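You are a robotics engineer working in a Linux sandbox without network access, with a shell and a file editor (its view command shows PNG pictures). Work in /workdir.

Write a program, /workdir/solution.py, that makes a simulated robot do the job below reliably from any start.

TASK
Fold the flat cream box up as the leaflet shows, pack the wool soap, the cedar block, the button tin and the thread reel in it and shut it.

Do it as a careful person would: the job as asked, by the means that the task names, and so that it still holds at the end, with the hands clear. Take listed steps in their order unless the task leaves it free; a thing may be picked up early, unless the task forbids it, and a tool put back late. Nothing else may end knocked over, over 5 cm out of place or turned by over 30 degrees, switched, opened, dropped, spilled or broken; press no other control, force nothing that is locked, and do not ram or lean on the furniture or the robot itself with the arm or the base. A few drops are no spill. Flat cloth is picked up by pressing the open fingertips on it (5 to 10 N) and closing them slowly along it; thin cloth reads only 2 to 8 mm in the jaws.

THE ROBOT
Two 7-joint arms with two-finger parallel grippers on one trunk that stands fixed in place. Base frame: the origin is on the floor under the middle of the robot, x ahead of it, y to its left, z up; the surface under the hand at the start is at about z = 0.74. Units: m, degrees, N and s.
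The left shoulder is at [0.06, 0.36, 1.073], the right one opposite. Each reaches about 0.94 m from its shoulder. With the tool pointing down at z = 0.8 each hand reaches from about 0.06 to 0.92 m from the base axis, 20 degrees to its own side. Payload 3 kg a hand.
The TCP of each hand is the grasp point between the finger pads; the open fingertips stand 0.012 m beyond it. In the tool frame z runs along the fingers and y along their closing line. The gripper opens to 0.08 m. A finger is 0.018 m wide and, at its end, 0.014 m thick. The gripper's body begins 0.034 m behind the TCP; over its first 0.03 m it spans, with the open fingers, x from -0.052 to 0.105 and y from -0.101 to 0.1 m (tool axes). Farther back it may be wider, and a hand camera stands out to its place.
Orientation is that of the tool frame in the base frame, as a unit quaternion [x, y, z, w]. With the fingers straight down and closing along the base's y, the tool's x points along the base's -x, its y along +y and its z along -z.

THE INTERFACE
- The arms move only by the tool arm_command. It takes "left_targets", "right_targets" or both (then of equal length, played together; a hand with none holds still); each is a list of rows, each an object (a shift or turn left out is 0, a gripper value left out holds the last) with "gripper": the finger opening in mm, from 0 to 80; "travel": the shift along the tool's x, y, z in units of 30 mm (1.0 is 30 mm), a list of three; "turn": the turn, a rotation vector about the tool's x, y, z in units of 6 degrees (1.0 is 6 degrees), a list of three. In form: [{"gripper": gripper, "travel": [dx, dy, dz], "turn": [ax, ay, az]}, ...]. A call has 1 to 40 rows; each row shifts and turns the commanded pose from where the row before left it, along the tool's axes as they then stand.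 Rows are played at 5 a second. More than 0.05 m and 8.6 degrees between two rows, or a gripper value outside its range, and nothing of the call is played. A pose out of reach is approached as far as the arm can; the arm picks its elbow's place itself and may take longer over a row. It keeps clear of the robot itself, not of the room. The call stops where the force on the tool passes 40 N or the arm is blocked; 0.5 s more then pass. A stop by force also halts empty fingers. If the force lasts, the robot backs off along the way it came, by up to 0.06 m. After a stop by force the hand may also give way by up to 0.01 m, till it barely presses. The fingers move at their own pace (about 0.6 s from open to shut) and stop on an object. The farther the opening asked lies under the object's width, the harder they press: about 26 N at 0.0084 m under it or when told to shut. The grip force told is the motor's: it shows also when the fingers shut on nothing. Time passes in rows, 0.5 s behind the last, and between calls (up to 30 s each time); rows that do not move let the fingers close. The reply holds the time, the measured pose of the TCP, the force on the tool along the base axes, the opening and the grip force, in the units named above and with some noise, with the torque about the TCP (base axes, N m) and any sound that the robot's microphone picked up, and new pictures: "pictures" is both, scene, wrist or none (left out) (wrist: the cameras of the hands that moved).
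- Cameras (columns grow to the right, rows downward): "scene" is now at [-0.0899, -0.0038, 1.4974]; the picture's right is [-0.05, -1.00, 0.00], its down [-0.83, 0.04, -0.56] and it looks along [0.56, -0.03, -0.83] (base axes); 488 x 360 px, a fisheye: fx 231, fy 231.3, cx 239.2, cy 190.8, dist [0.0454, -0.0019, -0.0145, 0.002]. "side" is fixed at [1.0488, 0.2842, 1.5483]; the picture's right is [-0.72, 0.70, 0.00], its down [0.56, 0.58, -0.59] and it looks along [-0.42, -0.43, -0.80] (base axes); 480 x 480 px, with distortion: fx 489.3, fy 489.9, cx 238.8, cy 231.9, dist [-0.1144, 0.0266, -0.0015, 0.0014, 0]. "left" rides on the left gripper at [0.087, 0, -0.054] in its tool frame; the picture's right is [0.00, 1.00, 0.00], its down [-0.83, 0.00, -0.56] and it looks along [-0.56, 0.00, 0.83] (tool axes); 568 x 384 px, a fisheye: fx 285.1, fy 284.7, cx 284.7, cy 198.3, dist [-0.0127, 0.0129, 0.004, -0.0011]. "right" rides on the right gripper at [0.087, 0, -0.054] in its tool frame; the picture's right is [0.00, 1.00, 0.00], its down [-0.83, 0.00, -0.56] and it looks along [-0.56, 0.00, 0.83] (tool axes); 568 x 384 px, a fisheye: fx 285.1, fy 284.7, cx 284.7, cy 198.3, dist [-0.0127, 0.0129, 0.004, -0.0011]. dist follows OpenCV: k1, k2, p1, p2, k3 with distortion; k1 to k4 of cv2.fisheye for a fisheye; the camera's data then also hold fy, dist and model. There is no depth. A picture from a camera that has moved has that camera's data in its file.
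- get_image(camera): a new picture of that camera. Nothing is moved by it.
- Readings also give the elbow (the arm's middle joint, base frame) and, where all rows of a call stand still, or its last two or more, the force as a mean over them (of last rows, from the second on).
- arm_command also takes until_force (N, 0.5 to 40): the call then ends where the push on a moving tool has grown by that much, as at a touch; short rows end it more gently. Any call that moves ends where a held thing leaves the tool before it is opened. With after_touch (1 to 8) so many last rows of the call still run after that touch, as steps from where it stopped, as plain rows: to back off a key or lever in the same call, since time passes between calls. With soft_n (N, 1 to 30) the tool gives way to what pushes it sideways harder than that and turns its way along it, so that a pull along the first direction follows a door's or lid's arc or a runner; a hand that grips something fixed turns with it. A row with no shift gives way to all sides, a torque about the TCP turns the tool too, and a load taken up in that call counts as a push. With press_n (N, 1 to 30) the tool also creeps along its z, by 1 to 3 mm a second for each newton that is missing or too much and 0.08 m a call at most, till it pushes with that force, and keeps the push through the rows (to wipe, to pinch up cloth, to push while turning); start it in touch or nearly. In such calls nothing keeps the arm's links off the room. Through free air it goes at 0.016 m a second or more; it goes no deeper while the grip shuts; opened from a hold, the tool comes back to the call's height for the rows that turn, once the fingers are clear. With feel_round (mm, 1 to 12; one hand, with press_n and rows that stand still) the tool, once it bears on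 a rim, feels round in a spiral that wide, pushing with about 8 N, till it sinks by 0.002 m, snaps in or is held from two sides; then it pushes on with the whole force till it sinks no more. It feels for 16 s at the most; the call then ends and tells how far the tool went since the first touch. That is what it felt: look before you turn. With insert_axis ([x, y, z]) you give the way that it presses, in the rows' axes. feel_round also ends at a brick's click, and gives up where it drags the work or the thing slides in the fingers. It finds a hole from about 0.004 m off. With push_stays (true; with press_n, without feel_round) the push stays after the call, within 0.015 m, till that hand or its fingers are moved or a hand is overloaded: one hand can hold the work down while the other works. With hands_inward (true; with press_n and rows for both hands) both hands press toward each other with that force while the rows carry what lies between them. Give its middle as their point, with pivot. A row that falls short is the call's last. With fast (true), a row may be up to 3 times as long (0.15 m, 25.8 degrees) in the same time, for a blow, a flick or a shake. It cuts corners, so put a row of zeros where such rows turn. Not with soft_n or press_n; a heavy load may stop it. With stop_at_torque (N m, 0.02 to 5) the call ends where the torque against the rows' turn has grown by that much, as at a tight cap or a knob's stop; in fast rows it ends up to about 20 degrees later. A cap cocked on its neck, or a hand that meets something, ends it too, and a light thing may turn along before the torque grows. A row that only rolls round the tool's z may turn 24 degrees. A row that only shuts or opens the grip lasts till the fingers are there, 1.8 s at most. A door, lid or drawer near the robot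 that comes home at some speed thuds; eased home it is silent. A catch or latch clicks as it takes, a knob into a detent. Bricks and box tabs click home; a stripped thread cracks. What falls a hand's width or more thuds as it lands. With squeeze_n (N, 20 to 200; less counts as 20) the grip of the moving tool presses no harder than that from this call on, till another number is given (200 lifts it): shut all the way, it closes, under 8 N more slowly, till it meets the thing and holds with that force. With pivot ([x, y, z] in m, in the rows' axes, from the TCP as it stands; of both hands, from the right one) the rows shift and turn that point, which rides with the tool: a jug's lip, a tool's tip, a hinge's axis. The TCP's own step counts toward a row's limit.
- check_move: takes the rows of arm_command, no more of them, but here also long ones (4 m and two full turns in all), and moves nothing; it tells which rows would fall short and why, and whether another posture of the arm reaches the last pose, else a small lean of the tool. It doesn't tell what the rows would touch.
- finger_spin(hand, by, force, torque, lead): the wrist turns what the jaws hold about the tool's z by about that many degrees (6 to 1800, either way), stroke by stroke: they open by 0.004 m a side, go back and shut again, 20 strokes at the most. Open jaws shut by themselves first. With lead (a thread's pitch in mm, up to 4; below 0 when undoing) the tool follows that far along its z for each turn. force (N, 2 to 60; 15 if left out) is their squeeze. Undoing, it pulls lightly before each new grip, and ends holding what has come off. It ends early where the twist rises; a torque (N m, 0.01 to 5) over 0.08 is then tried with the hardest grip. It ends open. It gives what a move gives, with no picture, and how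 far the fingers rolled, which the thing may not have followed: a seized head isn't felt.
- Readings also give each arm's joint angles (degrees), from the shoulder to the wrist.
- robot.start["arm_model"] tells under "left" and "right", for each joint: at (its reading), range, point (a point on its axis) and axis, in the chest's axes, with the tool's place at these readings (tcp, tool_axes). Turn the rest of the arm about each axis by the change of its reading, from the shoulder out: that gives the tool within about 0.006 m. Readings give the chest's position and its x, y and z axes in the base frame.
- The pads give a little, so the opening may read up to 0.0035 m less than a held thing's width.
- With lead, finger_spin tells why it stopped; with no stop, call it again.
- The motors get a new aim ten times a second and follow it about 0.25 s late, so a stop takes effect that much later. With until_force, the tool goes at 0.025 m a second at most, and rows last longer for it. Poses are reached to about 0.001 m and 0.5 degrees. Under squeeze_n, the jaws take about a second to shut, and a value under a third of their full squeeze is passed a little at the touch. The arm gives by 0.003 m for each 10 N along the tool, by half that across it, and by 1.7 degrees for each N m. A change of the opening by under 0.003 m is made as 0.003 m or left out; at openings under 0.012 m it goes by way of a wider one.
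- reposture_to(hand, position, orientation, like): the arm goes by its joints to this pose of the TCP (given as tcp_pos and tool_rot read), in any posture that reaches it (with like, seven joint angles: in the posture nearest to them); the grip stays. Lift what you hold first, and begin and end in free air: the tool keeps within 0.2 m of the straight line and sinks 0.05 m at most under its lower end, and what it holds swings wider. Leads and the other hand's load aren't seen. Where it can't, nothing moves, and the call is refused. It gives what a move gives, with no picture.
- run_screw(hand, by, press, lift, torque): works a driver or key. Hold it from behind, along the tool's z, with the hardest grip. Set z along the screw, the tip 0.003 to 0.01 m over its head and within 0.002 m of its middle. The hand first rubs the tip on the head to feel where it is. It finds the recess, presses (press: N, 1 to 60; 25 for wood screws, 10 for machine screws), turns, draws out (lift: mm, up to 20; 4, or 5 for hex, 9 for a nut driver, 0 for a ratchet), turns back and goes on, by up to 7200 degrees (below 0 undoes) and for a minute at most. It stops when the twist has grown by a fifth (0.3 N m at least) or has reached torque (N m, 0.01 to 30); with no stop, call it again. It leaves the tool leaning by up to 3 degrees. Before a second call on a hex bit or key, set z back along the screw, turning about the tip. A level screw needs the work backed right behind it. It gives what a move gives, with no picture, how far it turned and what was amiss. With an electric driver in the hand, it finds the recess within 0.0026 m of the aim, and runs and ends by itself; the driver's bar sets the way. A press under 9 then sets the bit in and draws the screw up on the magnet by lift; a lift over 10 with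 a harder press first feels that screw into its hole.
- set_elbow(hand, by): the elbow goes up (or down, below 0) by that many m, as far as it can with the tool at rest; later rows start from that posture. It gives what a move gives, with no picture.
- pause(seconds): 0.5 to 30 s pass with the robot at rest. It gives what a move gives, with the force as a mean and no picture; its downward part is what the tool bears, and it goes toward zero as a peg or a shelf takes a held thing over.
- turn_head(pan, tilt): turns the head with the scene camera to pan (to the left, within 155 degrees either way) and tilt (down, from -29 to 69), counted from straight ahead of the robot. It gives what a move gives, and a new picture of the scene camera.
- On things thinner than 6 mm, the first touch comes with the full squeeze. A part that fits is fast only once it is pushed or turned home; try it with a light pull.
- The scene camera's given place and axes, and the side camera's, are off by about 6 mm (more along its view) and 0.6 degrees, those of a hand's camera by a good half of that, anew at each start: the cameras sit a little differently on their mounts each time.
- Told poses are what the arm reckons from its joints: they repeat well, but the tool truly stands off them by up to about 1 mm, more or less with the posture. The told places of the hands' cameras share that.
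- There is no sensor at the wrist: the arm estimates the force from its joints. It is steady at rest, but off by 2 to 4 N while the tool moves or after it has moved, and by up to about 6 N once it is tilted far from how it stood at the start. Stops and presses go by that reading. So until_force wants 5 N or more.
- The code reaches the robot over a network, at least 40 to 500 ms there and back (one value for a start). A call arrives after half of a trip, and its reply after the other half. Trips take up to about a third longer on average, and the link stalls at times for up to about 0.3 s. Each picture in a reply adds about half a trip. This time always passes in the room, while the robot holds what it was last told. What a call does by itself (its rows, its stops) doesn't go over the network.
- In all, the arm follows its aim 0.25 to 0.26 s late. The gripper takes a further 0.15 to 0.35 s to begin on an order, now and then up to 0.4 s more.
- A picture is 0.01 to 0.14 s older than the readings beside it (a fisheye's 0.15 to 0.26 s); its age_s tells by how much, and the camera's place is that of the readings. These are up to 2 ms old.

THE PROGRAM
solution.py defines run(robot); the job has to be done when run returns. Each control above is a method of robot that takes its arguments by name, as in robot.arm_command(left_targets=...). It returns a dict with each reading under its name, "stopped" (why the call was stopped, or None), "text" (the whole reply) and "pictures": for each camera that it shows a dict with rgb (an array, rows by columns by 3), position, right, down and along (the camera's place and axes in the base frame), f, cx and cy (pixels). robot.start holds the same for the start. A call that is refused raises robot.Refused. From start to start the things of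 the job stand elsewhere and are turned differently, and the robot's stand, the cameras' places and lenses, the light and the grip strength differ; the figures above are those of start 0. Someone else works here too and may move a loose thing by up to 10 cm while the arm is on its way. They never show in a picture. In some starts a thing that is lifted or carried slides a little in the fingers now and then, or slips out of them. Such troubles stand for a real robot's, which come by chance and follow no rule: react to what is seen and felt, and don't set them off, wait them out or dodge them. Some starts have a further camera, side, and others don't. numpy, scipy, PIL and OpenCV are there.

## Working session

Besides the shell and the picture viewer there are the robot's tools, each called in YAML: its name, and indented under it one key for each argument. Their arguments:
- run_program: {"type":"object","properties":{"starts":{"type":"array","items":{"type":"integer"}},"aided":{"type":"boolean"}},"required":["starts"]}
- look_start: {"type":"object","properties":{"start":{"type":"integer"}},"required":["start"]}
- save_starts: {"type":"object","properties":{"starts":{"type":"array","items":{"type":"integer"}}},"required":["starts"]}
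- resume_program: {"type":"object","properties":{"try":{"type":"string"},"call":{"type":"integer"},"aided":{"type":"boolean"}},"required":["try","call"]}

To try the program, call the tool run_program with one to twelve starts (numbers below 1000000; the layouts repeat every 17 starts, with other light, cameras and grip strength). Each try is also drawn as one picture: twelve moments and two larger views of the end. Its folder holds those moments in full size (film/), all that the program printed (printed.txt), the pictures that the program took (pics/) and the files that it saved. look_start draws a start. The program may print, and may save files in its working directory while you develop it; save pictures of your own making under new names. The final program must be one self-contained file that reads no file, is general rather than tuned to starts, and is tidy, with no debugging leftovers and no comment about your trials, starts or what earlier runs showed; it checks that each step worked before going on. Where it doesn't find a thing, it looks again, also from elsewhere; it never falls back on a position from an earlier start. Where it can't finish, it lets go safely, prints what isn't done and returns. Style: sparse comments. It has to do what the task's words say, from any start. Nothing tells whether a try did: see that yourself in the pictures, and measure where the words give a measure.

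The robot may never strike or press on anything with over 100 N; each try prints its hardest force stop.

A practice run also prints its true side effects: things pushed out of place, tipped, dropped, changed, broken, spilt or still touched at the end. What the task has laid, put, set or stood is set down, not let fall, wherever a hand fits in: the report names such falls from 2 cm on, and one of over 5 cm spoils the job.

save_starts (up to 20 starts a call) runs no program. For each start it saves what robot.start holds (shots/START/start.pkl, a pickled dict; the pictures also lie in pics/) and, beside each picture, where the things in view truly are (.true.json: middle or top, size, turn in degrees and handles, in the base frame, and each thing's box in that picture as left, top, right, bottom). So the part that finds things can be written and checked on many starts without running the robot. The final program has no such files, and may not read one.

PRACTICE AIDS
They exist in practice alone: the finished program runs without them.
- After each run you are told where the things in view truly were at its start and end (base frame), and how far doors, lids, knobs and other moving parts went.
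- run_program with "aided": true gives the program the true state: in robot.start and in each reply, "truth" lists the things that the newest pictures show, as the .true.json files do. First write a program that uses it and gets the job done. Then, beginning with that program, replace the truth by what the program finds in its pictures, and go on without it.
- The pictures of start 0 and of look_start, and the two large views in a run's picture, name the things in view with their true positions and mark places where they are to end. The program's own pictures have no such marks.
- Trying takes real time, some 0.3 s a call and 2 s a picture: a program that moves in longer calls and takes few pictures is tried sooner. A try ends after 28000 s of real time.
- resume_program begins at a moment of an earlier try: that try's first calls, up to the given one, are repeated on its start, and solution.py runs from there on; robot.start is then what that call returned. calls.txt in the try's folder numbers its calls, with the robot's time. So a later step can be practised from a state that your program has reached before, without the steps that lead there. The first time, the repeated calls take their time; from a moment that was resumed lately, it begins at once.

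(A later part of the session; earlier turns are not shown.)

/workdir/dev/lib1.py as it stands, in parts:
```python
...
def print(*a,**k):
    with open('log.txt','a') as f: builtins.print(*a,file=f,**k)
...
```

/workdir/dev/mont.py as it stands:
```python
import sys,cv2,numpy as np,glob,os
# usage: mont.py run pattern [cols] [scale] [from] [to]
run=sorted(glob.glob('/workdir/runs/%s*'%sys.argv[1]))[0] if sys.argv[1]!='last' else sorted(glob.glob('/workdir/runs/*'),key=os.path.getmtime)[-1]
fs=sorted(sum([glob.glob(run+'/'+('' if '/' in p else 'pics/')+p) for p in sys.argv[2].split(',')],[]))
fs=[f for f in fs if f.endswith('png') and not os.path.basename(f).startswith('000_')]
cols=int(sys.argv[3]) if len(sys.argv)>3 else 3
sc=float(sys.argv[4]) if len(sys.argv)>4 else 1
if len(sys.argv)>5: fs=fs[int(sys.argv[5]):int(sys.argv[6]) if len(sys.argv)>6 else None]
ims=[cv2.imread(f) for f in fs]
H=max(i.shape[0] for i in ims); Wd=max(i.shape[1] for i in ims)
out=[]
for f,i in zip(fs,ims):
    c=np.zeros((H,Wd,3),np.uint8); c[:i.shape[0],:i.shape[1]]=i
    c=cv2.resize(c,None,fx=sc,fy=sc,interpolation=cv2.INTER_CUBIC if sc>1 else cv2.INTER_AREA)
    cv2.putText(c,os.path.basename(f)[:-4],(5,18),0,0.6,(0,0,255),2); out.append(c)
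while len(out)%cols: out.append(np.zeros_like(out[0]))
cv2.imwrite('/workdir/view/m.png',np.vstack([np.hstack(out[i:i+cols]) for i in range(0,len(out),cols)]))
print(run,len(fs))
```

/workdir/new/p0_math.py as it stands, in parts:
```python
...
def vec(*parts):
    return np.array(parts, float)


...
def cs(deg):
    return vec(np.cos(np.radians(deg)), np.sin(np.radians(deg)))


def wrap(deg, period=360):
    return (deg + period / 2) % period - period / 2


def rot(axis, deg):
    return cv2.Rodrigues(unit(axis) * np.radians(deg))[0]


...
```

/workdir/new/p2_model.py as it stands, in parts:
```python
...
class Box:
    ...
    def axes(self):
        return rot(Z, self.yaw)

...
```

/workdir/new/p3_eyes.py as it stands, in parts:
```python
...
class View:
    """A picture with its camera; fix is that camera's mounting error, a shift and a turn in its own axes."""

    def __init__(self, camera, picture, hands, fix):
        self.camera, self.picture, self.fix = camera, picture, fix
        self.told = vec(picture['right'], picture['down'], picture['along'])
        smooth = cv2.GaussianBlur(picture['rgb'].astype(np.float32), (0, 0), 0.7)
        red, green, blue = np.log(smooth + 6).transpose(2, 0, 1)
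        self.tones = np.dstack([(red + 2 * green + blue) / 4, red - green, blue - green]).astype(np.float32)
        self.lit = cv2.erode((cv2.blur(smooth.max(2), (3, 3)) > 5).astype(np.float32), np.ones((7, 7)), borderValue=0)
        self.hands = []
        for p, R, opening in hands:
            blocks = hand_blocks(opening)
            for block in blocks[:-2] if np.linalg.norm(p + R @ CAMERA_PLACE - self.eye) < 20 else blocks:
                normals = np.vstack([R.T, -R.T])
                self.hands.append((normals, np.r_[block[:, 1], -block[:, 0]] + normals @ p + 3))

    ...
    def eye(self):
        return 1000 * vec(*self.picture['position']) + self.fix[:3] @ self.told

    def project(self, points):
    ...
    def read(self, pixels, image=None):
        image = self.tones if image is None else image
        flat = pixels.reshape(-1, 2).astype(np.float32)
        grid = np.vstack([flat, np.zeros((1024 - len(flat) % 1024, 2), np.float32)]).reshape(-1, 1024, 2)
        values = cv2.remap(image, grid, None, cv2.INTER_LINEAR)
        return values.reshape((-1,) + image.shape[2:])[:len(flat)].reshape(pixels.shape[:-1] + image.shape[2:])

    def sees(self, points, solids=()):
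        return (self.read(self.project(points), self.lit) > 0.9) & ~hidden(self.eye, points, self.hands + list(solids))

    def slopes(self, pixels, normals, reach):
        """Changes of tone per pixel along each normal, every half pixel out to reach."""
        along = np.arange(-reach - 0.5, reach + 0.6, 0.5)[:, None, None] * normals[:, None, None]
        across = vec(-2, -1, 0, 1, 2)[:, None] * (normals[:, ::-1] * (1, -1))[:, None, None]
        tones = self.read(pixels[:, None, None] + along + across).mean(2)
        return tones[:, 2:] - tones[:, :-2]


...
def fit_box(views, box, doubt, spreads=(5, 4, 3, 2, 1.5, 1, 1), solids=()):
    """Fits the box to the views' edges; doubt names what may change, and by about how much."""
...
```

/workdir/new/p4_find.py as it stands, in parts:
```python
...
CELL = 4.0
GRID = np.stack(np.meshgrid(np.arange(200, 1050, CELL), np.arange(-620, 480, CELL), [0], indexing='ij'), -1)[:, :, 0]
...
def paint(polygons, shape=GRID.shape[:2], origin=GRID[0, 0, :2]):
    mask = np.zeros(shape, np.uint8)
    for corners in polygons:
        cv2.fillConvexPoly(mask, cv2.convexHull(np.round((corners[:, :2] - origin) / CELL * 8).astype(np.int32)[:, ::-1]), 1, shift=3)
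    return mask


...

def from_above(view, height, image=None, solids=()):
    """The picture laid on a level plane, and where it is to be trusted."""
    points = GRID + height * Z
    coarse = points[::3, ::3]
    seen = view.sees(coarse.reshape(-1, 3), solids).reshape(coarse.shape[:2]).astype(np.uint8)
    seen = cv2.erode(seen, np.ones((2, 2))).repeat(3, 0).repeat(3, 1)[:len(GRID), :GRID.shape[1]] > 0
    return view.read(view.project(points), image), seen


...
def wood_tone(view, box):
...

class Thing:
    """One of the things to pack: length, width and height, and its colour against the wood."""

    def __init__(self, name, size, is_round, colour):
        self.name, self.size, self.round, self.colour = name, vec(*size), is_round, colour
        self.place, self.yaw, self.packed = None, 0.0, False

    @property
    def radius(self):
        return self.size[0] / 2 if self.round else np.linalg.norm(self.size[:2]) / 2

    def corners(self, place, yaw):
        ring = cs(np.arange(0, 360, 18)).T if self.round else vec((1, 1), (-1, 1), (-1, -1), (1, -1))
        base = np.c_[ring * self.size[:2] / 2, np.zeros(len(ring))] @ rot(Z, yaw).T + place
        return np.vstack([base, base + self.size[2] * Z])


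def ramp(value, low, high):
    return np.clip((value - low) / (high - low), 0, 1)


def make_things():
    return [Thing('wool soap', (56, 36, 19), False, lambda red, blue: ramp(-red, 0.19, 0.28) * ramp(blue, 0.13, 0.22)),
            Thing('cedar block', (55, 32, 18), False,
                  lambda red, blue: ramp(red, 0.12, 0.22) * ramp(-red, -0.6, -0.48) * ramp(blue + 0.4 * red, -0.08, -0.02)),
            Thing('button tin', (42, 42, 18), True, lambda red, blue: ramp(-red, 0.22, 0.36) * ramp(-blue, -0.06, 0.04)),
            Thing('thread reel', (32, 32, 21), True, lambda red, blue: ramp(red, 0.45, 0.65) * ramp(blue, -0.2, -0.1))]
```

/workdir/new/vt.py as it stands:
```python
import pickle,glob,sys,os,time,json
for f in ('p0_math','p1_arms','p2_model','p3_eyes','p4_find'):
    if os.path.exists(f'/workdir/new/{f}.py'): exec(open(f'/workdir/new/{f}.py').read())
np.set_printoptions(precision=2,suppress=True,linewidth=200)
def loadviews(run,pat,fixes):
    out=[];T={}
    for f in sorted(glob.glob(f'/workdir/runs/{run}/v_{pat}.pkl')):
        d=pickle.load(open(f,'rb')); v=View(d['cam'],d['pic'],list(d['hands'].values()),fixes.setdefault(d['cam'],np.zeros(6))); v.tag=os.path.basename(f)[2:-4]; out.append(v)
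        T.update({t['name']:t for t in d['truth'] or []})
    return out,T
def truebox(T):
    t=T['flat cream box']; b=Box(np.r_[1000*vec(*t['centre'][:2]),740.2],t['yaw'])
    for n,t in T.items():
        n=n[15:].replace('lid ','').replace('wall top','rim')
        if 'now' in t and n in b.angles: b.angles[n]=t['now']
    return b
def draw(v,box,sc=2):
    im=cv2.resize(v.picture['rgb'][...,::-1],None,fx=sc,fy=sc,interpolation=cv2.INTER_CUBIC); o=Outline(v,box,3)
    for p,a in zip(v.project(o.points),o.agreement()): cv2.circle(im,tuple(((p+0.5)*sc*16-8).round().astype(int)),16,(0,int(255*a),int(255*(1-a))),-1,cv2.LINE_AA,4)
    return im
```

View /workdir/view/m.png

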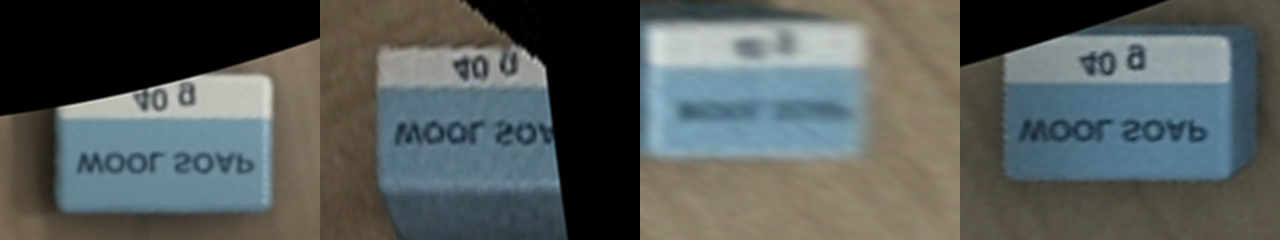

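```bash
cd /workdir/new; python3 - <<'E'
s=open('p4_find.py').read()
i=s.index('class Thing:')
s=s[:i]+'''class Thing:
    """One of the things to pack; its colour is rated against the wood, and a share of its top lacks it."""

    def __init__(self, name, size, is_round, plain, colour):
        self.name, self.size, self.round, self.plain, self.colour = name, vec(*size), is_round, plain, colour
        self.place, self.yaw, self.packed = None, 0.0, False

    @property
    def radius(self):
        return self.size[0] / 2 if self.round else np.linalg.norm(self.size[:2]) / 2

    def level(self, height, yaw, share=1):
        ring = cs(np.arange(0, 360, 18)).T if self.round else vec((1, -1), (-1, -1), (-1, 2 * share - 1), (1, 2 * share - 1))
        return np.c_[ring * self.size[:2] / 2, np.full(len(ring), height)] @ rot(Z, yaw).T

    def corners(self, yaw):
        return np.vstack([self.level(0, yaw), self.level(self.size[2], yaw)])

    def template(self, eye, yaw, cell):
        """Its coloured part less its surroundings, as cast from the eye on the level of its middle."""
        def cast(points):
            flat = eye + (points - eye) * (eye[2] - self.size[2] / 2) / (eye[2] - points[:, 2:])
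            return cv2.resize(255 * paint([flat * 3 * CELL / cell], (3 * n, 3 * n), -CELL * (3 * n - 1) / 2), (n, n),
                              interpolation=cv2.INTER_AREA) / 255

        n = 2 * int(64 / cell) + 1
        whole = cast(self.corners(yaw))
        coloured = whole * (1 - cast(self.level(self.size[2], yaw, self.plain))) if self.plain else whole
        around = cv2.dilate(whole, cv2.getStructuringElement(cv2.MORPH_ELLIPSE, (2 * int(7 / cell) + 1,) * 2)) - coloured
        return (coloured / (coloured.sum() + 1) - around / around.sum()).astype(np.float32), coloured.sum() * cell ** 2

    def match(self, views, near, reach, cell, yaws, solids=()):
        """The best place and yaw within reach of near, and how well the best view bears them out."""
        steps = cell * np.arange(-int(reach / cell) - int(64 / cell), int(reach / cell) + int(64 / cell) + 1)
        points = near + np.stack(np.meshgrid(steps, steps, self.size[2] / 2, indexing='ij'), -1)[:, :, 0]
        scores, weights = [], []
        for view in views:
            tones = view.read(view.project(points)) - view.wood
            rating = (self.colour(tones[..., 1], tones[..., 2]) - 0.5) * view.sees_map(points, solids)
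            templates = [self.template(view.eye - near, yaw, cell) for yaw in yaws]
            scores.append([cv2.matchTemplate(rating.astype(np.float32), t, cv2.TM_CCORR) for t, _ in templates])
            weights.append(templates[0][1] * (view.eye - near)[2] / np.linalg.norm(view.eye - near) ** 3)
        total = np.tensordot(weights, scores, 1)
        k, i, j = np.unravel_index(total.argmax(), total.shape)
        return near + cell * (vec(i, j, 0) - int(reach / cell) * (X + Y)), yaws[k], max(score[k][i, j] for score in scores)

    def fit(self, views, near, reach, solids=()):
        turns = [0] if self.round else np.arange(0, 360 if self.plain else 180, 15)
        place, yaw, _ = self.match(views, near, reach, 3, turns, solids)
        return self.match(views, place, 6, 1, [0] if self.round else yaw + np.arange(-14, 15, 2), solids)

    def search(self, views, height, allowed, solids=()):
        """Tries the spots of the table that show most of its colour."""
        total, seen_by = 0, 0.01
        for view in views:
            tones, seen = from_above(view, height + self.size[2] / 2, solids=solids)
            rating = self.colour(*np.moveaxis(tones - view.wood, -1, 0)[1:]) * seen
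            total = total + cv2.blur(rating, (7, 7)) - 1.3 * cv2.blur(rating, (31, 31))
            seen_by = seen_by + seen
        total, found = total / seen_by * allowed, []
        for _ in range(4):
            near = GRID[np.unravel_index(total.argmax(), total.shape)] + height * Z
            total[np.linalg.norm(GRID[..., :2] - near[:2], axis=2) < 45] = 0
            found.append(self.fit(views, near, 27, solids))
        return max(found, key=lambda guess: guess[2])


def ramp(value, low, high):
    return np.clip((value - low) / (high - low), 0, 1)


def make_things():
    return [Thing('wool soap', (56, 36, 19), False, 0.33,
                  lambda red, blue: ramp(-red, 0.19, 0.28) * ramp(blue, 0.13, 0.22)),
            Thing('cedar block', (55, 32, 18), False, 0,
                  lambda red, blue: ramp(red, 0.12, 0.22) * ramp(-red, -0.6, -0.48) * ramp(blue + 0.4 * red, -0.08, -0.02)),
            Thing('button tin', (42, 42, 18), True, 0,
                  lambda red, blue: ramp(-red, 0.22, 0.36) * ramp(-blue, -0.06, 0.04)),
            Thing('thread reel', (32, 32, 21), True, 1,
                  lambda red, blue: ramp(red, 0.35, 0.6) * ramp(blue, -0.2, -0.1))]


'''
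s=s.replace('''    points = GRID + height * Z
    coarse = points[::3, ::3]
    seen = view.sees(coarse.reshape(-1, 3), solids).reshape(coarse.shape[:2]).astype(np.uint8)
    seen = cv2.erode(seen, np.ones((2, 2))).repeat(3, 0).repeat(3, 1)[:len(GRID), :GRID.shape[1]] > 0
    return view.read(view.project(points), image), seen
''','''    points = GRID + height * Z
    return view.read(view.project(points)), view.sees_map(points, solids)
''').replace('def from_above(view, height, image=None, solids=()):','def from_above(view, height, solids=()):')
open('p4_find.py','w').write(s)
s=open('p3_eyes.py').read()
s=s.replace('''    def slopes(self''','''    def sees_map(self, points, solids=()):
        coarse = points[::3, ::3]
        seen = self.sees(coarse.reshape(-1, 3), solids).reshape(coarse.shape[:2]).astype(np.uint8)
        return cv2.erode(seen, np.ones((2, 2))).repeat(3, 0).repeat(3, 1)[:len(points), :points.shape[1]] > 0

    def slopes(self''')
s=s.replace('''    def __init__(self, camera, picture, hands, fix):
        self.camera, self.picture, self.fix = camera, picture, fix
''','''    def __init__(self, camera, picture, hands, fix, wood):
        self.camera, self.picture, self.fix, self.wood = camera, picture, fix, wood
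''').replace('''"""A picture with its camera; fix is that camera's mounting error, a shift and a turn in its own axes."""''','''"""A picture; fix is its camera's mounting error (shift and turn), wood the table's tone as that camera sees it."""''')
open('p3_eyes.py','w').write(s)
s=open('vt.py').read()
s=s.replace("fixes.setdefault(d['cam'],np.zeros(6)));","fixes.setdefault(d['cam'],np.zeros(6)),WOOD.setdefault((run,d['cam']),np.zeros(3)));").replace("def loadviews","WOOD={}\ndef loadviews")
open('vt.py','w').write(s)
E
cat > c4.py <<'E'
exec(open('/workdir/new/vt.py').read())
for run in sys.argv[1:]:
    fx={}; V,T=loadviews(run,'*',fx); b0=truebox(T); t=time.time()
    doubt={'x':20,'y':20,'z':1.5,'yaw':5,**{(h,k):(4,4,6,.4,.4,.4)[k]*(1.7 if h=='scene' else 1) for h in fx for k in range(6)}}
    b=fit_box(V,b0,doubt,(8,6,5,4,3,2,1.5,1,1,1)); print(run,b.origin-b0.origin,round(b.yaw-b0.yaw,2))
    S=[v for v in V if v.tag[0]=='0']
    for v in S: v.wood[:]=wood_tone(v,b)
    allowed=(GRID[...,0]>280)&(GRID[...,1]>-340)&(GRID[...,1]<260)
    for th in make_things():
        t=time.time(); p,yaw,q=th.search(S,b.origin[2],allowed); tt=T[th.name]; P=1000*vec(*tt['centre'])
        s='  %s %s %.0f q=%.2f %.1fs |'%(th.name,(p-P)[:2],wrap(yaw-tt['yaw'])*(not th.round),q,time.time()-t)
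        C=sorted([v for v in V if v.sees(P[None])[0]],key=lambda v:np.linalg.norm(v.eye-P))
        for v in C[:3]:
            t=time.time(); p2,yaw,q=th.fit([v],p,110); s+=' %s %.0f q=%.2f'%((p2-P)[:2].round(1),wrap(yaw-tt['yaw'],180)*(not th.round),q)
        s+=' | false: %s'%np.array([th.fit(S,vec(x,y,740),90)[2] for x,y in ((600,0),(1000,-150),(600,-400),(330,-300))])
        print(s)
E
python3 c4.py 083_start0 083_start9 084_start4 084_start15 084_start11
```

```text
083_start0 [ 0.74 -0.06  0.82] 0.14
  wool soap [ 0. -2.] -1 q=0.78 0.6s | [-2.  0.] 3 q=0.76 [ 0. -2.] 1 q=0.75 [9. 5.] 1 q=0.50 | false: [0.   0.22 0.19 0.27]
  cedar block [0. 0.] -179 q=0.90 0.5s | [-3. -1.] -3 q=0.83 [-1.  0.] -1 q=0.88 [-2. -2.] -1 q=0.72 | false: [0.   0.16 0.11 0.17]
  button tin [2. 0.] -0 q=0.83 0.2s | [4. 3.] -0 q=0.84 [3. 1.] -0 q=0.86 [ 2. -4.] -0 q=0.72 | false: [0.   0.12 0.11 0.12]
  thread reel [0. 0.] -0 q=0.36 0.2s | [3. 0.] -0 q=0.39 [ 1. -1.] -0 q=0.60 [2. 1.] -0 q=0.54 | false: [0.   0.05 0.   0.02]
083_start9 [ 1.16 -0.29  1.2 ] 0.37
  wool soap [2. 1.] 2 q=0.86 0.6s | [-13.  -2.] 0 q=0.91 [1. 0.] -4 q=0.81 [1. 0.] 0 q=0.69 | false: [0.   0.21 0.23 0.27]
  cedar block [0. 0.] 3 q=0.83 0.5s | [1. 0.] -5 q=0.82 [0. 0.] -3 q=0.84 [-2. -2.] 10 q=0.73 | false: [0.   0.14 0.14 0.17]
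  button tin [ 1. -2.] -0 q=0.86 0.3s | [ 2. -1.] -0 q=0.88 [ 3. -1.] -0 q=0.88 [ 1. -2.] -0 q=0.52 | false: [0.   0.17 0.1  0.12]
  thread reel [4. 1.] -0 q=0.37 0.2s | [-1. -1.] -0 q=0.54 [ 0. -3.] -0 q=0.55 [ 0. -2.] -0 q=0.50 | false: [0.   0.04 0.01 0.38]
084_start4 [0.65 0.12 0.34] -0.37
  wool soap [2. 1.] 2 q=0.82 0.6s | [-11.  -5.] -6 q=0.72 [-12.  -3.] 0 q=0.75 [1. 2.] 2 q=0.84 | false: [0.   0.23 0.22 0.26]
  cedar block [-1.  0.] -177 q=0.86 0.5s | [-2.  1.] 5 q=0.87 [0. 1.] 7 q=0.70 [-1.  1.] -11 q=0.31 | false: [0.   0.14 0.14 0.17]
  button tin [ 0. -1.] 0 q=0.89 0.2s | [2. 1.] 0 q=0.88 [ 2. -1.] 0 q=0.70 [1. 1.] 0 q=0.81 | false: [0.   0.13 0.11 0.12]
  thread reel [ 0. -1.] 0 q=0.43 0.2s | [0. 0.] -0 q=0.58 [-1.  0.] -0 q=0.28 [ 0. -1.] -0 q=0.50 | false: [0.   0.08 0.02 0.06]
084_start15 [-0.6   0.82 -0.45] 0.29
  wool soap [0. 0.] 3 q=0.85 0.7s | [0. 2.] -4 q=0.59 [0. 2.] 3 q=0.69 [-1.  2.] 1 q=0.53 | false: [0.   0.22 0.22 0.26]
  cedar block [-2.  2.] -178 q=0.84 0.6s | [-4.  2.] 2 q=0.82 [-2.  2.] 4 q=0.82 [-5. -3.] 4 q=0.38 | false: [0.04 0.12 0.13 0.16]
  button tin [ 0. -1.] 0 q=0.89 0.2s | [2. 1.] 0 q=0.88 [-2.  0.] 0 q=0.54 [1. 0.] 0 q=0.88 | false: [0.   0.15 0.1  0.11]
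  thread reel [ 0. -1.] -0 q=0.48 0.2s | [-1.  1.] -0 q=0.56 [5. 3.] -0 q=0.46 [3. 0.] -0 q=0.32 | false: [0.   0.08 0.   0.04]
084_start11 [ 0.26 -0.43  0.73] -0.61
  wool soap [-2.  0.] 0 q=0.69 0.6s | [-4.  2.] -4 q=0.69 [0. 0.] -8 q=0.67 [-2.  3.] -2 q=0.64 | false: [0.   0.24 0.24 0.25]
  cedar block [ 0. -1.] -177 q=0.84 0.5s | [-3.  0.] 3 q=0.87 [-2.  0.] 3 q=0.87 [-3. -1.] -5 q=0.73 | false: [0.   0.17 0.14 0.17]
  button tin [1. 1.] 0 q=0.82 0.2s | [0. 1.] -0 q=0.61 [ 3. -2.] -0 q=0.79 [0. 1.] -0 q=0.39 | false: [0.   0.16 0.11 0.11]
  thread reel [0. 1.] 0 q=0.22 0.2s | [6. 2.] -0 q=0.40 [0. 2.] -0 q=0.49 [-3.  1.] -0 q=0.45 | false: [0.   0.08 0.06 0.22]
```

```bash
cd /workdir; for r in $(ls -d runs/06[6-9]* runs/07[0-2]*); do echo == $r; grep -E "^(touch|lifted|rest|again|bent|over|alone|open|left|press|\()" $r/log.txt 2>/dev/null | cut -c1-250 | sed -E 's/(Lside|Rside|Lbe|Rbe|Lfe|Rfe)=[-0-9.]*,? ?//g' | head -24 | awk 'NR<=7 || NR>=18'; done 2>/dev/null | head -60; grep -l "click" runs/*/log.txt
```

```text
== runs/066_start0
== runs/067_start0
touch -0.1 -0.2 t=232.0 r[119.5 179.1   2.9] F=[ 6.5 -1.3  3.5] H=[25.] g=0.0  | box=[0.614, 0.041, 0.742] -180.0 t0, inner=97.6
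lifted 0.3 t=234.2 r[109.9 179.2  20.4] F=[0.5 1.8 0. ] H=[25.] g=0.0  | box=[0.614, 0.04, 0.742] -180.0 t0, inner=97.6
touch -0.2 -0.2 t=243.3 r[119.5 179.5   3.1] F=[ 8.8 -0.6  3.8] H=[23.] g=0.0  | box=[0.614, 0.04, 0.742] -180.0 t0, inner=97.6
lifted 3.5 t=245.5 r[112.8 179.6  18.3] F=[ 8.9  1.2 -0.8] H=[22.] g=0.0  | box=[0.614, 0.04, 0.742] -179.0 t0, Rwing=34.1, inner=97.6
over [-2.4  0.7] t=262.6 r[ 67.1 191.9  13.6] F=[-2.4 -1.3  5.8] H=[24.] g=0.0  | box=[0.614, 0.04, 0.742] -179.0 t0, Rwing=158.3, inner=97.6
touch -0.7 -0.3 t=278.5 r[-118.9  180.1    3. ] F=[-8.9  0.2  3.3] H=[26.] g=0.0  | box=[0.614, 0.04, 0.742] -180.0 t0, Rwing=94.5, inner=97.6
lifted 3.1 t=280.8 r[-111.   181.3   20.3] F=[-8.   0.4  0.5] H=[26.] g=0.0  | box=[0.615, 0.04, 0.742] -180.0 t0, Lwing=40.0, Rwing=94.5, inner=97.6
lifted -1.3 t=365.3 r[ 30.3 239.4  16.1] F=[-0.9 -0.5  2.2] H=[23.] g=0.0  | box=[0.616, 0.04, 0.742] -180.0 t0, Lwing=95.8, Rwing=94.5, inner=97.6
touch -14.6 -4.9 t=375.1 r[ 28.4 250.9   3.6] F=[-0.7  7.3  7.7] H=[23.] g=0.0  | box=[0.616, 0.04, 0.742] -180.0 t0, Lwing=95.8, Rwing=94.5, inner=97.6
lifted -1.6 t=377.4 r[ 30.5 237.3  15.9] F=[-0.6 -0.2  0.3] H=[24.] g=0.0  | box=[0.616, 0.04, 0.742] -180.0 t0, Lwing=95.8, Rwing=94.5, inner=97.6
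== runs/068_start0
touch -3 13 -0.0 -0.1 [33.2  0.3] t=314.9 r[ 31.2 268.9   0.7] F=[2.1 9.1 5.5] H=[24.] g=0.0  | box=[0.616, 0.04, 0.742] -180.0 t0, Lwing=96.1, Rwing=94.5, inner=97.6
touch -3 17 0.1 -0.0 [33.2  0.1] t=321.3 r[ 29.7 269.1   0.6] F=[-1.8 12.8  4.8] H=[25.] g=0.0  | box=[0.616, 0.04, 0.742] -180.0 t0, Lwing=96.1, Rwing=94.5, flap=1.0, inner=97.6
touch 0 13 0.1 -0.1 [33.2 -0.1] t=326.7 r[ 29.7 269.1  -0.1] F=[0.3 9.6 8.5] H=[24.] g=0.0  | box=[0.616, 0.04, 0.742] -180.0 t0, Lwing=96.1, Rwing=94.5, flap=0.8, inner=97.6
touch 0 17 0.2 -0.1 [33.2 -0. ] t=332.5 r[ 29.7 269.2   0. ] F=[ 2.  10.6  8.9] H=[24.] g=0.0  | box=[0.616, 0.04, 0.742] -180.0 t0, Lwing=96.1, Rwing=94.5, flap=1.2, inner=97.6
== runs/069_start0
== runs/070_start0
touch -3 0.01 13 0.0 -0.3 [33.2  0.2] t=317.5 r[ 44.7 303.2   2.5] F=[1.3 7.4 8.6] H=[27.] g=58.4  | box=[0.615, 0.04, 0.742] -180.0 t0, Lwing=96.1, Rwing=94.5
touch -3 0.01 17 -0.1 -0.7 [33.2  0.1] t=323.3 r[ 44.5 303.1   2.2] F=[ 0.5 10.3  7.1] H=[26.] g=57.7  | box=[0.616, 0.04, 0.742] -180.0 t0, Lwing=96.1, Rwing=94.5, flap=0.6
touch -3 12 13 -0.2 -0.4 [33.2  0.3] t=329.0 r[ 44.3 303.    4.1] F=[0.7 8.7 5.6] H=[26.] g=58.4  | box=[0.616, 0.04, 0.742] -180.0 t0, Lwing=96.1, Rwing=94.5
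touch -3 12 17 0.0 -0.5 [33.2  0.2] t=334.6 r[ 44.7 303.2   4.1] F=[ 0.4 10.3  6.7] H=[27.] g=58.1  | box=[0.616, 0.04, 0.742] -180.0 t0, Lwing=96.1, Rwing=94.5
touch -1 12 15 -0.4 -0.6 [33.2  0.3] t=340.2 r[ 45.  302.9   2.7] F=[0.6 9.8 7.2] H=[26.] g=58.1  | box=[0.616, 0.04, 0.742] -180.0 t0, Lwing=96.1, Rwing=94.5
touch -1 0.01 15 -0.1 -0.4 [33.2  0. ] t=345.8 r[ 44.8 303.2   0.8] F=[-0.5  9.9  6.1] H=[26.] g=58.1  | box=[0.616, 0.04, 0.742] -180.0 t0, Lwing=96.1, Rwing=94.5
== runs/071_start0
touch 0.6 -0.3 t=331.1 r[ 46.3 308.7   4.4] F=[ 0.7 11.6  4.4] H=[24.] g=68.3  | box=[0.615, 0.064, 0.742] 180.0 t0, Lwing=96.1, Rwing=94.5
lifted 3.1 t=333.3 r[ 46.8 300.   19.6] F=[-2.2  7.1  1.8] H=[26.] g=68.6  | box=[0.617, 0.065, 0.742] 179.0 t0, Lwing=96.1, Rwing=94.5, flap=40.9
over [-0.2 -0.8] t=355.8 r[ 46.6 252.    7. ] F=[-1.1  5.5  8.3] H=[24.] g=69.6  | box=[0.617, 0.064, 0.742] 179.0 t0, Lwing=96.1, Rwing=94.5, flap=172.0, inner=97.7
== runs/072_start0
touch 0.9 t=368.7 r[ -7.2 242.4   2.7] F=[-0.2  6.8  4.8] H=[19.] g=0.0  | box=[0.617, 0.064, 0.741] 179.0 t0, Lwing=96.1, flap=112.0, front=89.3, inner=97.7, top=81.1
lifted t=371.8 r[ -7.  200.7 107.2] F=[-0.3  2.4  2.7] H=[18.] g=0.0  | box=[0.617, 0.065, 0.741] 179.0 t0, back=30.3, flap=103.4, front=89.3, inner=97.7, lid=14.6, top=81.1
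left t=396.4 r[  0.2 191.  198.1] F=[-0.2 -0.7  0.4] H=[18.] g=50.0  | box=[0.618, 0.064, 0.741] 179.0 t0, back=9.0, flap=103.2, front=89.3, inner=97.7, top=81.1
left t=433.4 r[ -0.6  -8.4 125.9] F=[-0.8 -0.4 -1.7] H=[] g=50.0  | box=[0.618, 0.064, 0.741] 179.0 t0, back=9.0, front=89.3, inner=97.7, top=81.1
runs/065_start0/log.txt
```

```bash
cd /workdir; for r in 064 065; do cut -c1-230 runs/${r}_start0/log.txt | sed -E 's/(Lside|Rside|Lbe|Rbe|Lfe|Rfe)=[-0-9.]*,? ?//g; s/box=\[//; s/t0,//' | awk 'NR<=12 || NR>=20' | head -24; done; tail -22 runs/065_start0/solution.py; tail -8 runs/066_start0/solution.py; cut -c1-200 runs/079_start0/log.txt | sed -E 's/(Lside|Rside|Lbe|Rbe|Lfe|Rfe)=[-0-9.]*,? ?//g; s/box=\[//; s/t0,//' | tail -22
```

```text
(-51, 54, -92) [-38.   53.6] ff=0 t=183.2 l[ -0.2 -71.2  53.7] F=[0.2 0.2 3.5] H=[] g=40.9  | 0.599, -0.022, 0.741] -174.0  front=81.2, inner=10.1, top=71.4
(-46, 47, -85) [-33.3  46.3] ff=0 t=184.5 l[ -0.3 -65.1  46.3] F=[ 0.4 -1.8  3.5] H=[] g=38.1  | 0.599, -0.022, 0.741] -174.0  front=84.5, inner=10.1, top=80.0
(-43, 41, -80) [-29.2  41.5] ff=0 t=185.6 l[ -0.1 -61.   41.5] F=[1.6 0.9 4.2] H=[] g=38.1  | 0.599, -0.022, 0.741] -174.0  front=89.9, inner=9.2, top=83.8
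(-42, 33, -76) [-29.3  34.2] ff=0 t=186.8 l[ -0.4 -59.   34.3] F=[ 4.1 -0.2  8.1] H=[] g=33.9  | 0.599, -0.022, 0.741] -174.0  front=90.6, inner=12.4, top=98.3
(-42, 26, -73) [-28.3  28.7] ff=0 t=188.4 l[ -1.  -56.7  28.6] F=[-0.3 -0.1  8.6] H=[] g=31.1  | 0.599, -0.021, 0.741] -174.0  front=90.8, inner=24.4, top=98.8
(-42, 19, -70) [-27.6  20.1] ff=2 t=190.0 l[ -0.4 -54.7  20.2] F=[0.6 1.  5.4] H=[] g=28.7  | 0.599, -0.02, 0.741] -174.0  front=90.6, inner=37.0, top=98.6
(-42, 13, -70) [-28.6  14. ] ff=2 t=191.0 l[ -1.  -55.9  14.1] F=[ 0.5 -0.9  6.5] H=[] g=29.0  | 0.599, -0.019, 0.741] -174.0  front=90.6, inner=44.4, top=98.5
(-42, 8, -70) [-29.2   6.9] ff=3 t=192.2 l[ -0.4 -56.5   7.1] F=[ 1.3 -1.7  4.7] H=[] g=29.0  | 0.599, -0.018, 0.741] -174.0  front=90.6, inner=49.4, top=98.2
(-47, 8, -69) [-33.4   6.6] ff=8 t=193.6 l[ -0.5 -58.3   6.6] F=[2.7 0.2 0.6] H=[] g=24.1  | 0.599, -0.019, 0.741] -174.0  front=88.3, inner=60.1, top=97.0
(-52, 8, -68) [-39.1   6.4] ff=9 t=194.9 l[ -0.2 -60.8   6.4] F=[ 0.   0.3 -0.5] H=[] g=17.8  | 0.599, -0.02, 0.741] -174.0  front=88.4, inner=88.8, top=78.6
STOP stopped in row 1 (left hand): the held thing left the tool; the commanded pose is now the measured one []
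 | 0.6, -0.022, 0.742] -174.0  front=90.0, inner=107.5, top=72.7
STOP stopped in row 1 (left hand): the held thing left the tool; the commanded pose is now the measured one []
['stopped in row 1 (left hand): the held thing left the tool; the commanded pose is now the measured one']
(-57, 8, -67) [-43.8   7.7] ff=23 t=195.9 l[ -0.8 -61.3   7.8] F=[ 0.7  1.2 -0.3] H=[] g=9.5 ['stopped in row 1 (left hand): the held thing left the tool; the commanded pose is now the measured one'] | 0.6, -0.022, 0.742] -17
(-60, 8, -65) [-44.7   7.7] ff=13 t=197.2 l[  0.2 -62.2   7.8] F=[ 1.3  1.  -0.2] H=[] g=9.5  | 0.599, -0.021, 0.742] -174.0  front=89.9, inner=108.2, top=72.0
(-62, 8, -62) [-44.7   7.6] ff=26 t=198.2 l[  0.3 -62.2   7.7] F=[ 1.4  0.9 -0.3] H=[] g=9.5  | 0.599, -0.021, 0.742] -174.0  front=89.9, inner=108.2, top=72.0
open [-36.8   7.7] ff=0 t=199.7 l[  0.3 -62.2   7.8] F=[1.5 0.7 0. ] H=[] g=25.2  | 0.599, -0.02, 0.742] -174.0  front=89.4, inner=102.7, top=75.9
left [-12.2  69.8] ff=0 t=202.2 l[  0.1 -55.1  70. ] F=[ 0.3  1.4 -0.7] H=[] g=60.2  | 0.599, -0.02, 0.742] -174.0  front=89.4, inner=102.1, top=76.6
press [-50.3  42.9] ff=20 t=205.6 l[  0.  -63.1  42.9] F=[ 1.1 -0.5  3.9] H=[] g=0.0 ['heard: click, click'] | 0.599, -0.02, 0.742] -174.0  front=89.3, inner=98.1, top=80
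press [-50.2  42.7] ff=20 t=206.4 l[  0.  -63.   42.7] F=[ 2.2 -1.7  8.3] H=[] g=0.0  | 0.599, -0.02, 0.742] -174.0  front=89.5, inner=98.1, top=80.7
press [-49.9  42.7] ff=20 t=207.2 l[  0.  -62.7  42.6] F=[ 4.5  0.2 12.9] H=[] g=0.0  | 0.599, -0.02, 0.742] -174.0  front=90.0, inner=98.1, top=80.7
press [-49.7  42.5] ff=20 t=208.1 l[  0.1 -62.5  42.5] F=[ 1.8  0.1 15.1] H=[] g=0.0  | 0.599, -0.02, 0.742] -174.0  front=90.1, inner=97.6, top=81.2
up [-50.3  83.3] ff=20 t=209.1 l[  0.4 -63.1  83.4] F=[ 1.9  1.2 -0.8] H=[] g=0.0  | 0.598, -0.02, 0.742] -174.0  front=89.3, inner=97.4, top=81.4
            b.go(h,s.pads(*q),step=0.004,pictures='wrist' if q[1] in (26,13) or q[0] in (-52,-62) else 'none'); s.log(str(q))
        b.go(h,s.pads(-50,8,-75),s.pads(-50,8,-75),pictures='wrist'); s.log('open')
        b.go(h,s.pads(-25,8,-85),s.pads(-25,8,-85),s.pads(-25,70,-85),step=0.01,pictures='both'); s.log('left')
def front(j):
    j.hold(j.K,0,52,tilt=24,g=0,N=24,d=0.02)
    f=Front(j); f.lift(); f.rise(); f.roll()
def run(robot):
    j=Job(robot); b=j.b
    s=Front(j); h=s.h
    def tr(*a,**k):
        try: b.go(h,*a,**k)
        except Abort: print(snd(b.rep))
    for q in [(-57,8,-67),(-60,8,-65),(-62,8,-62)]:
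        tr(s.pads(*q),step=0.004); s.log(str(q))
    tr(s.pads(-50,8,-75),s.pads(-50,8,-75),pictures='wrist'); s.log('open')
    tr(s.pads(-25,8,-85),s.pads(-25,8,-85),s.pads(-25,70,-85),step=0.01,pictures='both'); s.log('left')
    P=s.pose(-63+6.4,41,0,0); P=j.box.pose(V(0,-63,43),s.R0,V(0,0,12))
    tr(up(P,0.03),g=0); tr(up(P,0.003))
    for N in (5,10,15,20):
        tr(b.loaded(h,P,N*Z),step=0.003); s.log('press')
    tr(up(P,0.04),pictures='wrist'); s.log('up')
    show(robot.get_image(camera='side'))
    k=np.sign((j.box.B@X)[0])
    fold_panel(j,[(Fold(j,j.K,'lid flap',V(0,228,0),Y,29,Y,(-30*k*X,-30*k*X),push=13),j.F,12*k,150)],top,95)
def run(robot):
    j=Job(robot)
    try:
        tow(j,V(0,-60,0),-6); j.withdraw(); wings(j); flap(j)
    except Abort: pass
    show(robot.get_image(camera='side'))
pinch t=311.6 l[  0.1 -63.4  16. ] F=[2.2 1.3 1.4] H=[] g=9.5  | 0.615, 0.04, 0.742] -180.0  Lwing=96.1, front=89.5, inner=99.2, top=81.3
towed t=315.7 l[  0.8 -88.5  86.3] F=[1.8 0.7 0.3] H=[] g=35.3  | 0.614, 0.065, 0.742] -180.0  Lwing=96.1, front=89.3, inner=97.7, top=81.1
room [0.047]
hold t=323.7 l[-12.3 154.9   5.8] F=[ 4.8 -5.6 23.8] H=[] g=49.7  | 0.614, 0.064, 0.742] -180.0  Lwing=96.1, Rwing=94.5, inner=97.7
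touch 0.5 -0.2 t=331.9 r[ 46.7 308.7   4.1] F=[ 1.4 11.7  4.7] H=[25.] g=68.3  | 0.614, 0.064, 0.742] -180.0  Lwing=96.1, Rwing=94.5, inner=97.7
lifted 3.4 t=334.1 r[ 47.  300.3  19.5] F=[0.1 8.8 2.8] H=[25.] g=68.6  | 0.615, 0.065, 0.742] 180.0  Lwing=96.1, Rwing=94.5, flap=41.1, inner=97.7
over [-0.9 -1.4] t=339.9 r[ 46.8 275.3  26. ] F=[-0.2  4.2 -1.3] H=[25.] g=69.6  | 0.615, 0.065, 0.742] 180.0  Lwing=96.1, Rwing=94.5, flap=100.2, i
done t=342.0 r[ 47.9 300.   56.7] F=[-2.2 -1.1  1.3] H=[24.] g=70.3  | 0.615, 0.064, 0.742] 180.0  Lwing=96.1, Rwing=94.5, flap=52.7, inner=97.7
hold t=349.1 l[  1.4 -23.5   4.6] F=[ 3.6  0.2 16. ] H=[] g=69.3  | 0.615, 0.064, 0.741] 180.0  flap=52.6, front=89.3, inner=97.7, top=81.
touch t=353.6 r[  0.2 244.5  17.8] F=[-1.6  4.3  1.3] H=[16.] g=0.0  | 0.615, 0.064, 0.741] 180.0  flap=83.2, front=89.3, inner=97.7, top=
rise t=355.4 r[  1.7 187.9 117.4] F=[0.7 2.2 1.6] H=[15.] g=0.0  | 0.615, 0.064, 0.741] 180.0  flap=77.0, front=89.3, inner=97.7, lid=26.7
rise t=357.1 r[  1.2  83.5 161. ] F=[-1.2  1.   2.2] H=[17.] g=0.0  | 0.615, 0.064, 0.741] 180.0  flap=65.8, front=89.3, inner=97.7, lid=5
   gap (-9, 2) of 3
 | 0.615, 0.064, 0.741] 180.0  flap=65.7, front=89.3, inner=97.7, lid=56.1, top=81.1
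```

```bash
cd /workdir; grep -l "again" runs/*/log.txt; f=$(grep -l "again" runs/*/log.txt | tail -1); cut -c1-230 $f | sed -E 's/(Lside|Rside|Lbe|Rbe|Lfe|Rfe)=[-0-9.]*,? ?//g; s/box=\[//; s/t0,//' | grep -E "^(hold|touch|lifted|rest|again|bent|over|alone)" | tail -8; python3 dev/mont.py 083_start9 '*left*' 3 0.7 >/dev/null; ls runs/083_start9
```

```text
runs/033_start0/log.txt
runs/038_start0/log.txt
runs/039_start0/log.txt
runs/045_start0/log.txt
runs/048_start0/log.txt
runs/063_start0/log.txt
hold t=160.8 r[ 1.2 44.3  6.3] F=[ 3.6  1.4 21. ] H=[] g=0.0  | 0.598, -0.021, 0.741] -174.0  
touch 2.9 [-147.8    0.2] ff=0 t=167.1 l[   0.2 -184.6    2. ] F=[ 3.2 -9.8  4.1] H=[20.] g=42.3  | 0.598, -0.021, 0.741] -174.0  
lifted [-124.5   56. ] ff=0 t=169.6 l[   0.  -161.7   50.2] F=[0.8 1.1 1.1] H=[21.] g=44.1  | 0.598, -0.021, 0.741] -174.0  front=4.3, top=-0.6
rest [-156.    12.6] ff=0 t=170.6 l[  -1.1 -193.7   12.8] F=[1.4 0.4 1.1] H=[21.] g=44.1  | 0.598, -0.021, 0.741] -174.0  front=4.3, top=-0.6
again [-139.7   30.9] ff=0 t=173.1 l[  -0.5 -177.1   31.2] F=[ 1.1 -2.2 -1.7] H=[21.] g=43.4  | 0.598, -0.021, 0.741] -174.0  front=19.9, inner=5.3, top=6.4
bent [-104.8   56.2] ff=0 t=175.8 l[  -0.7 -142.2   56.4] F=[ 2.2 -4.5 -0.4] H=[21.] g=43.4  | 0.599, -0.021, 0.741] -174.0  front=25.9, inner=14.0, top=47.6
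over [-45.   63.3] ff=0 t=179.6 l[ -0.8 -82.6  60.8] F=[-0.2 -1.8  4.3] H=[20.] g=44.1  | 0.599, -0.021, 0.741] -174.0  front=75.7, inner=10.4, top=58.6
alone [-44.7  63.2] ff=0 t=181.7 l[ -0.9 -82.3  60.7] F=[ 0.8 -1.1  4.6] H=[] g=44.1  | 0.599, -0.021, 0.741] -174.0  front=75.9, inner=9.8, top=59.1
calls.txt
film
film.png
pics
printed.txt
solution.py
v_0_left.pkl
v_0_right.pkl
v_0_scene.pkl
v_1_left.pkl
v_1_right.pkl
v_2_left.pkl
v_2_right.pkl
v_3_left.pkl
v_3_right.pkl
v_4_left.pkl
v_4_right.pkl
v_5_left.pkl
v_5_right.pkl
```

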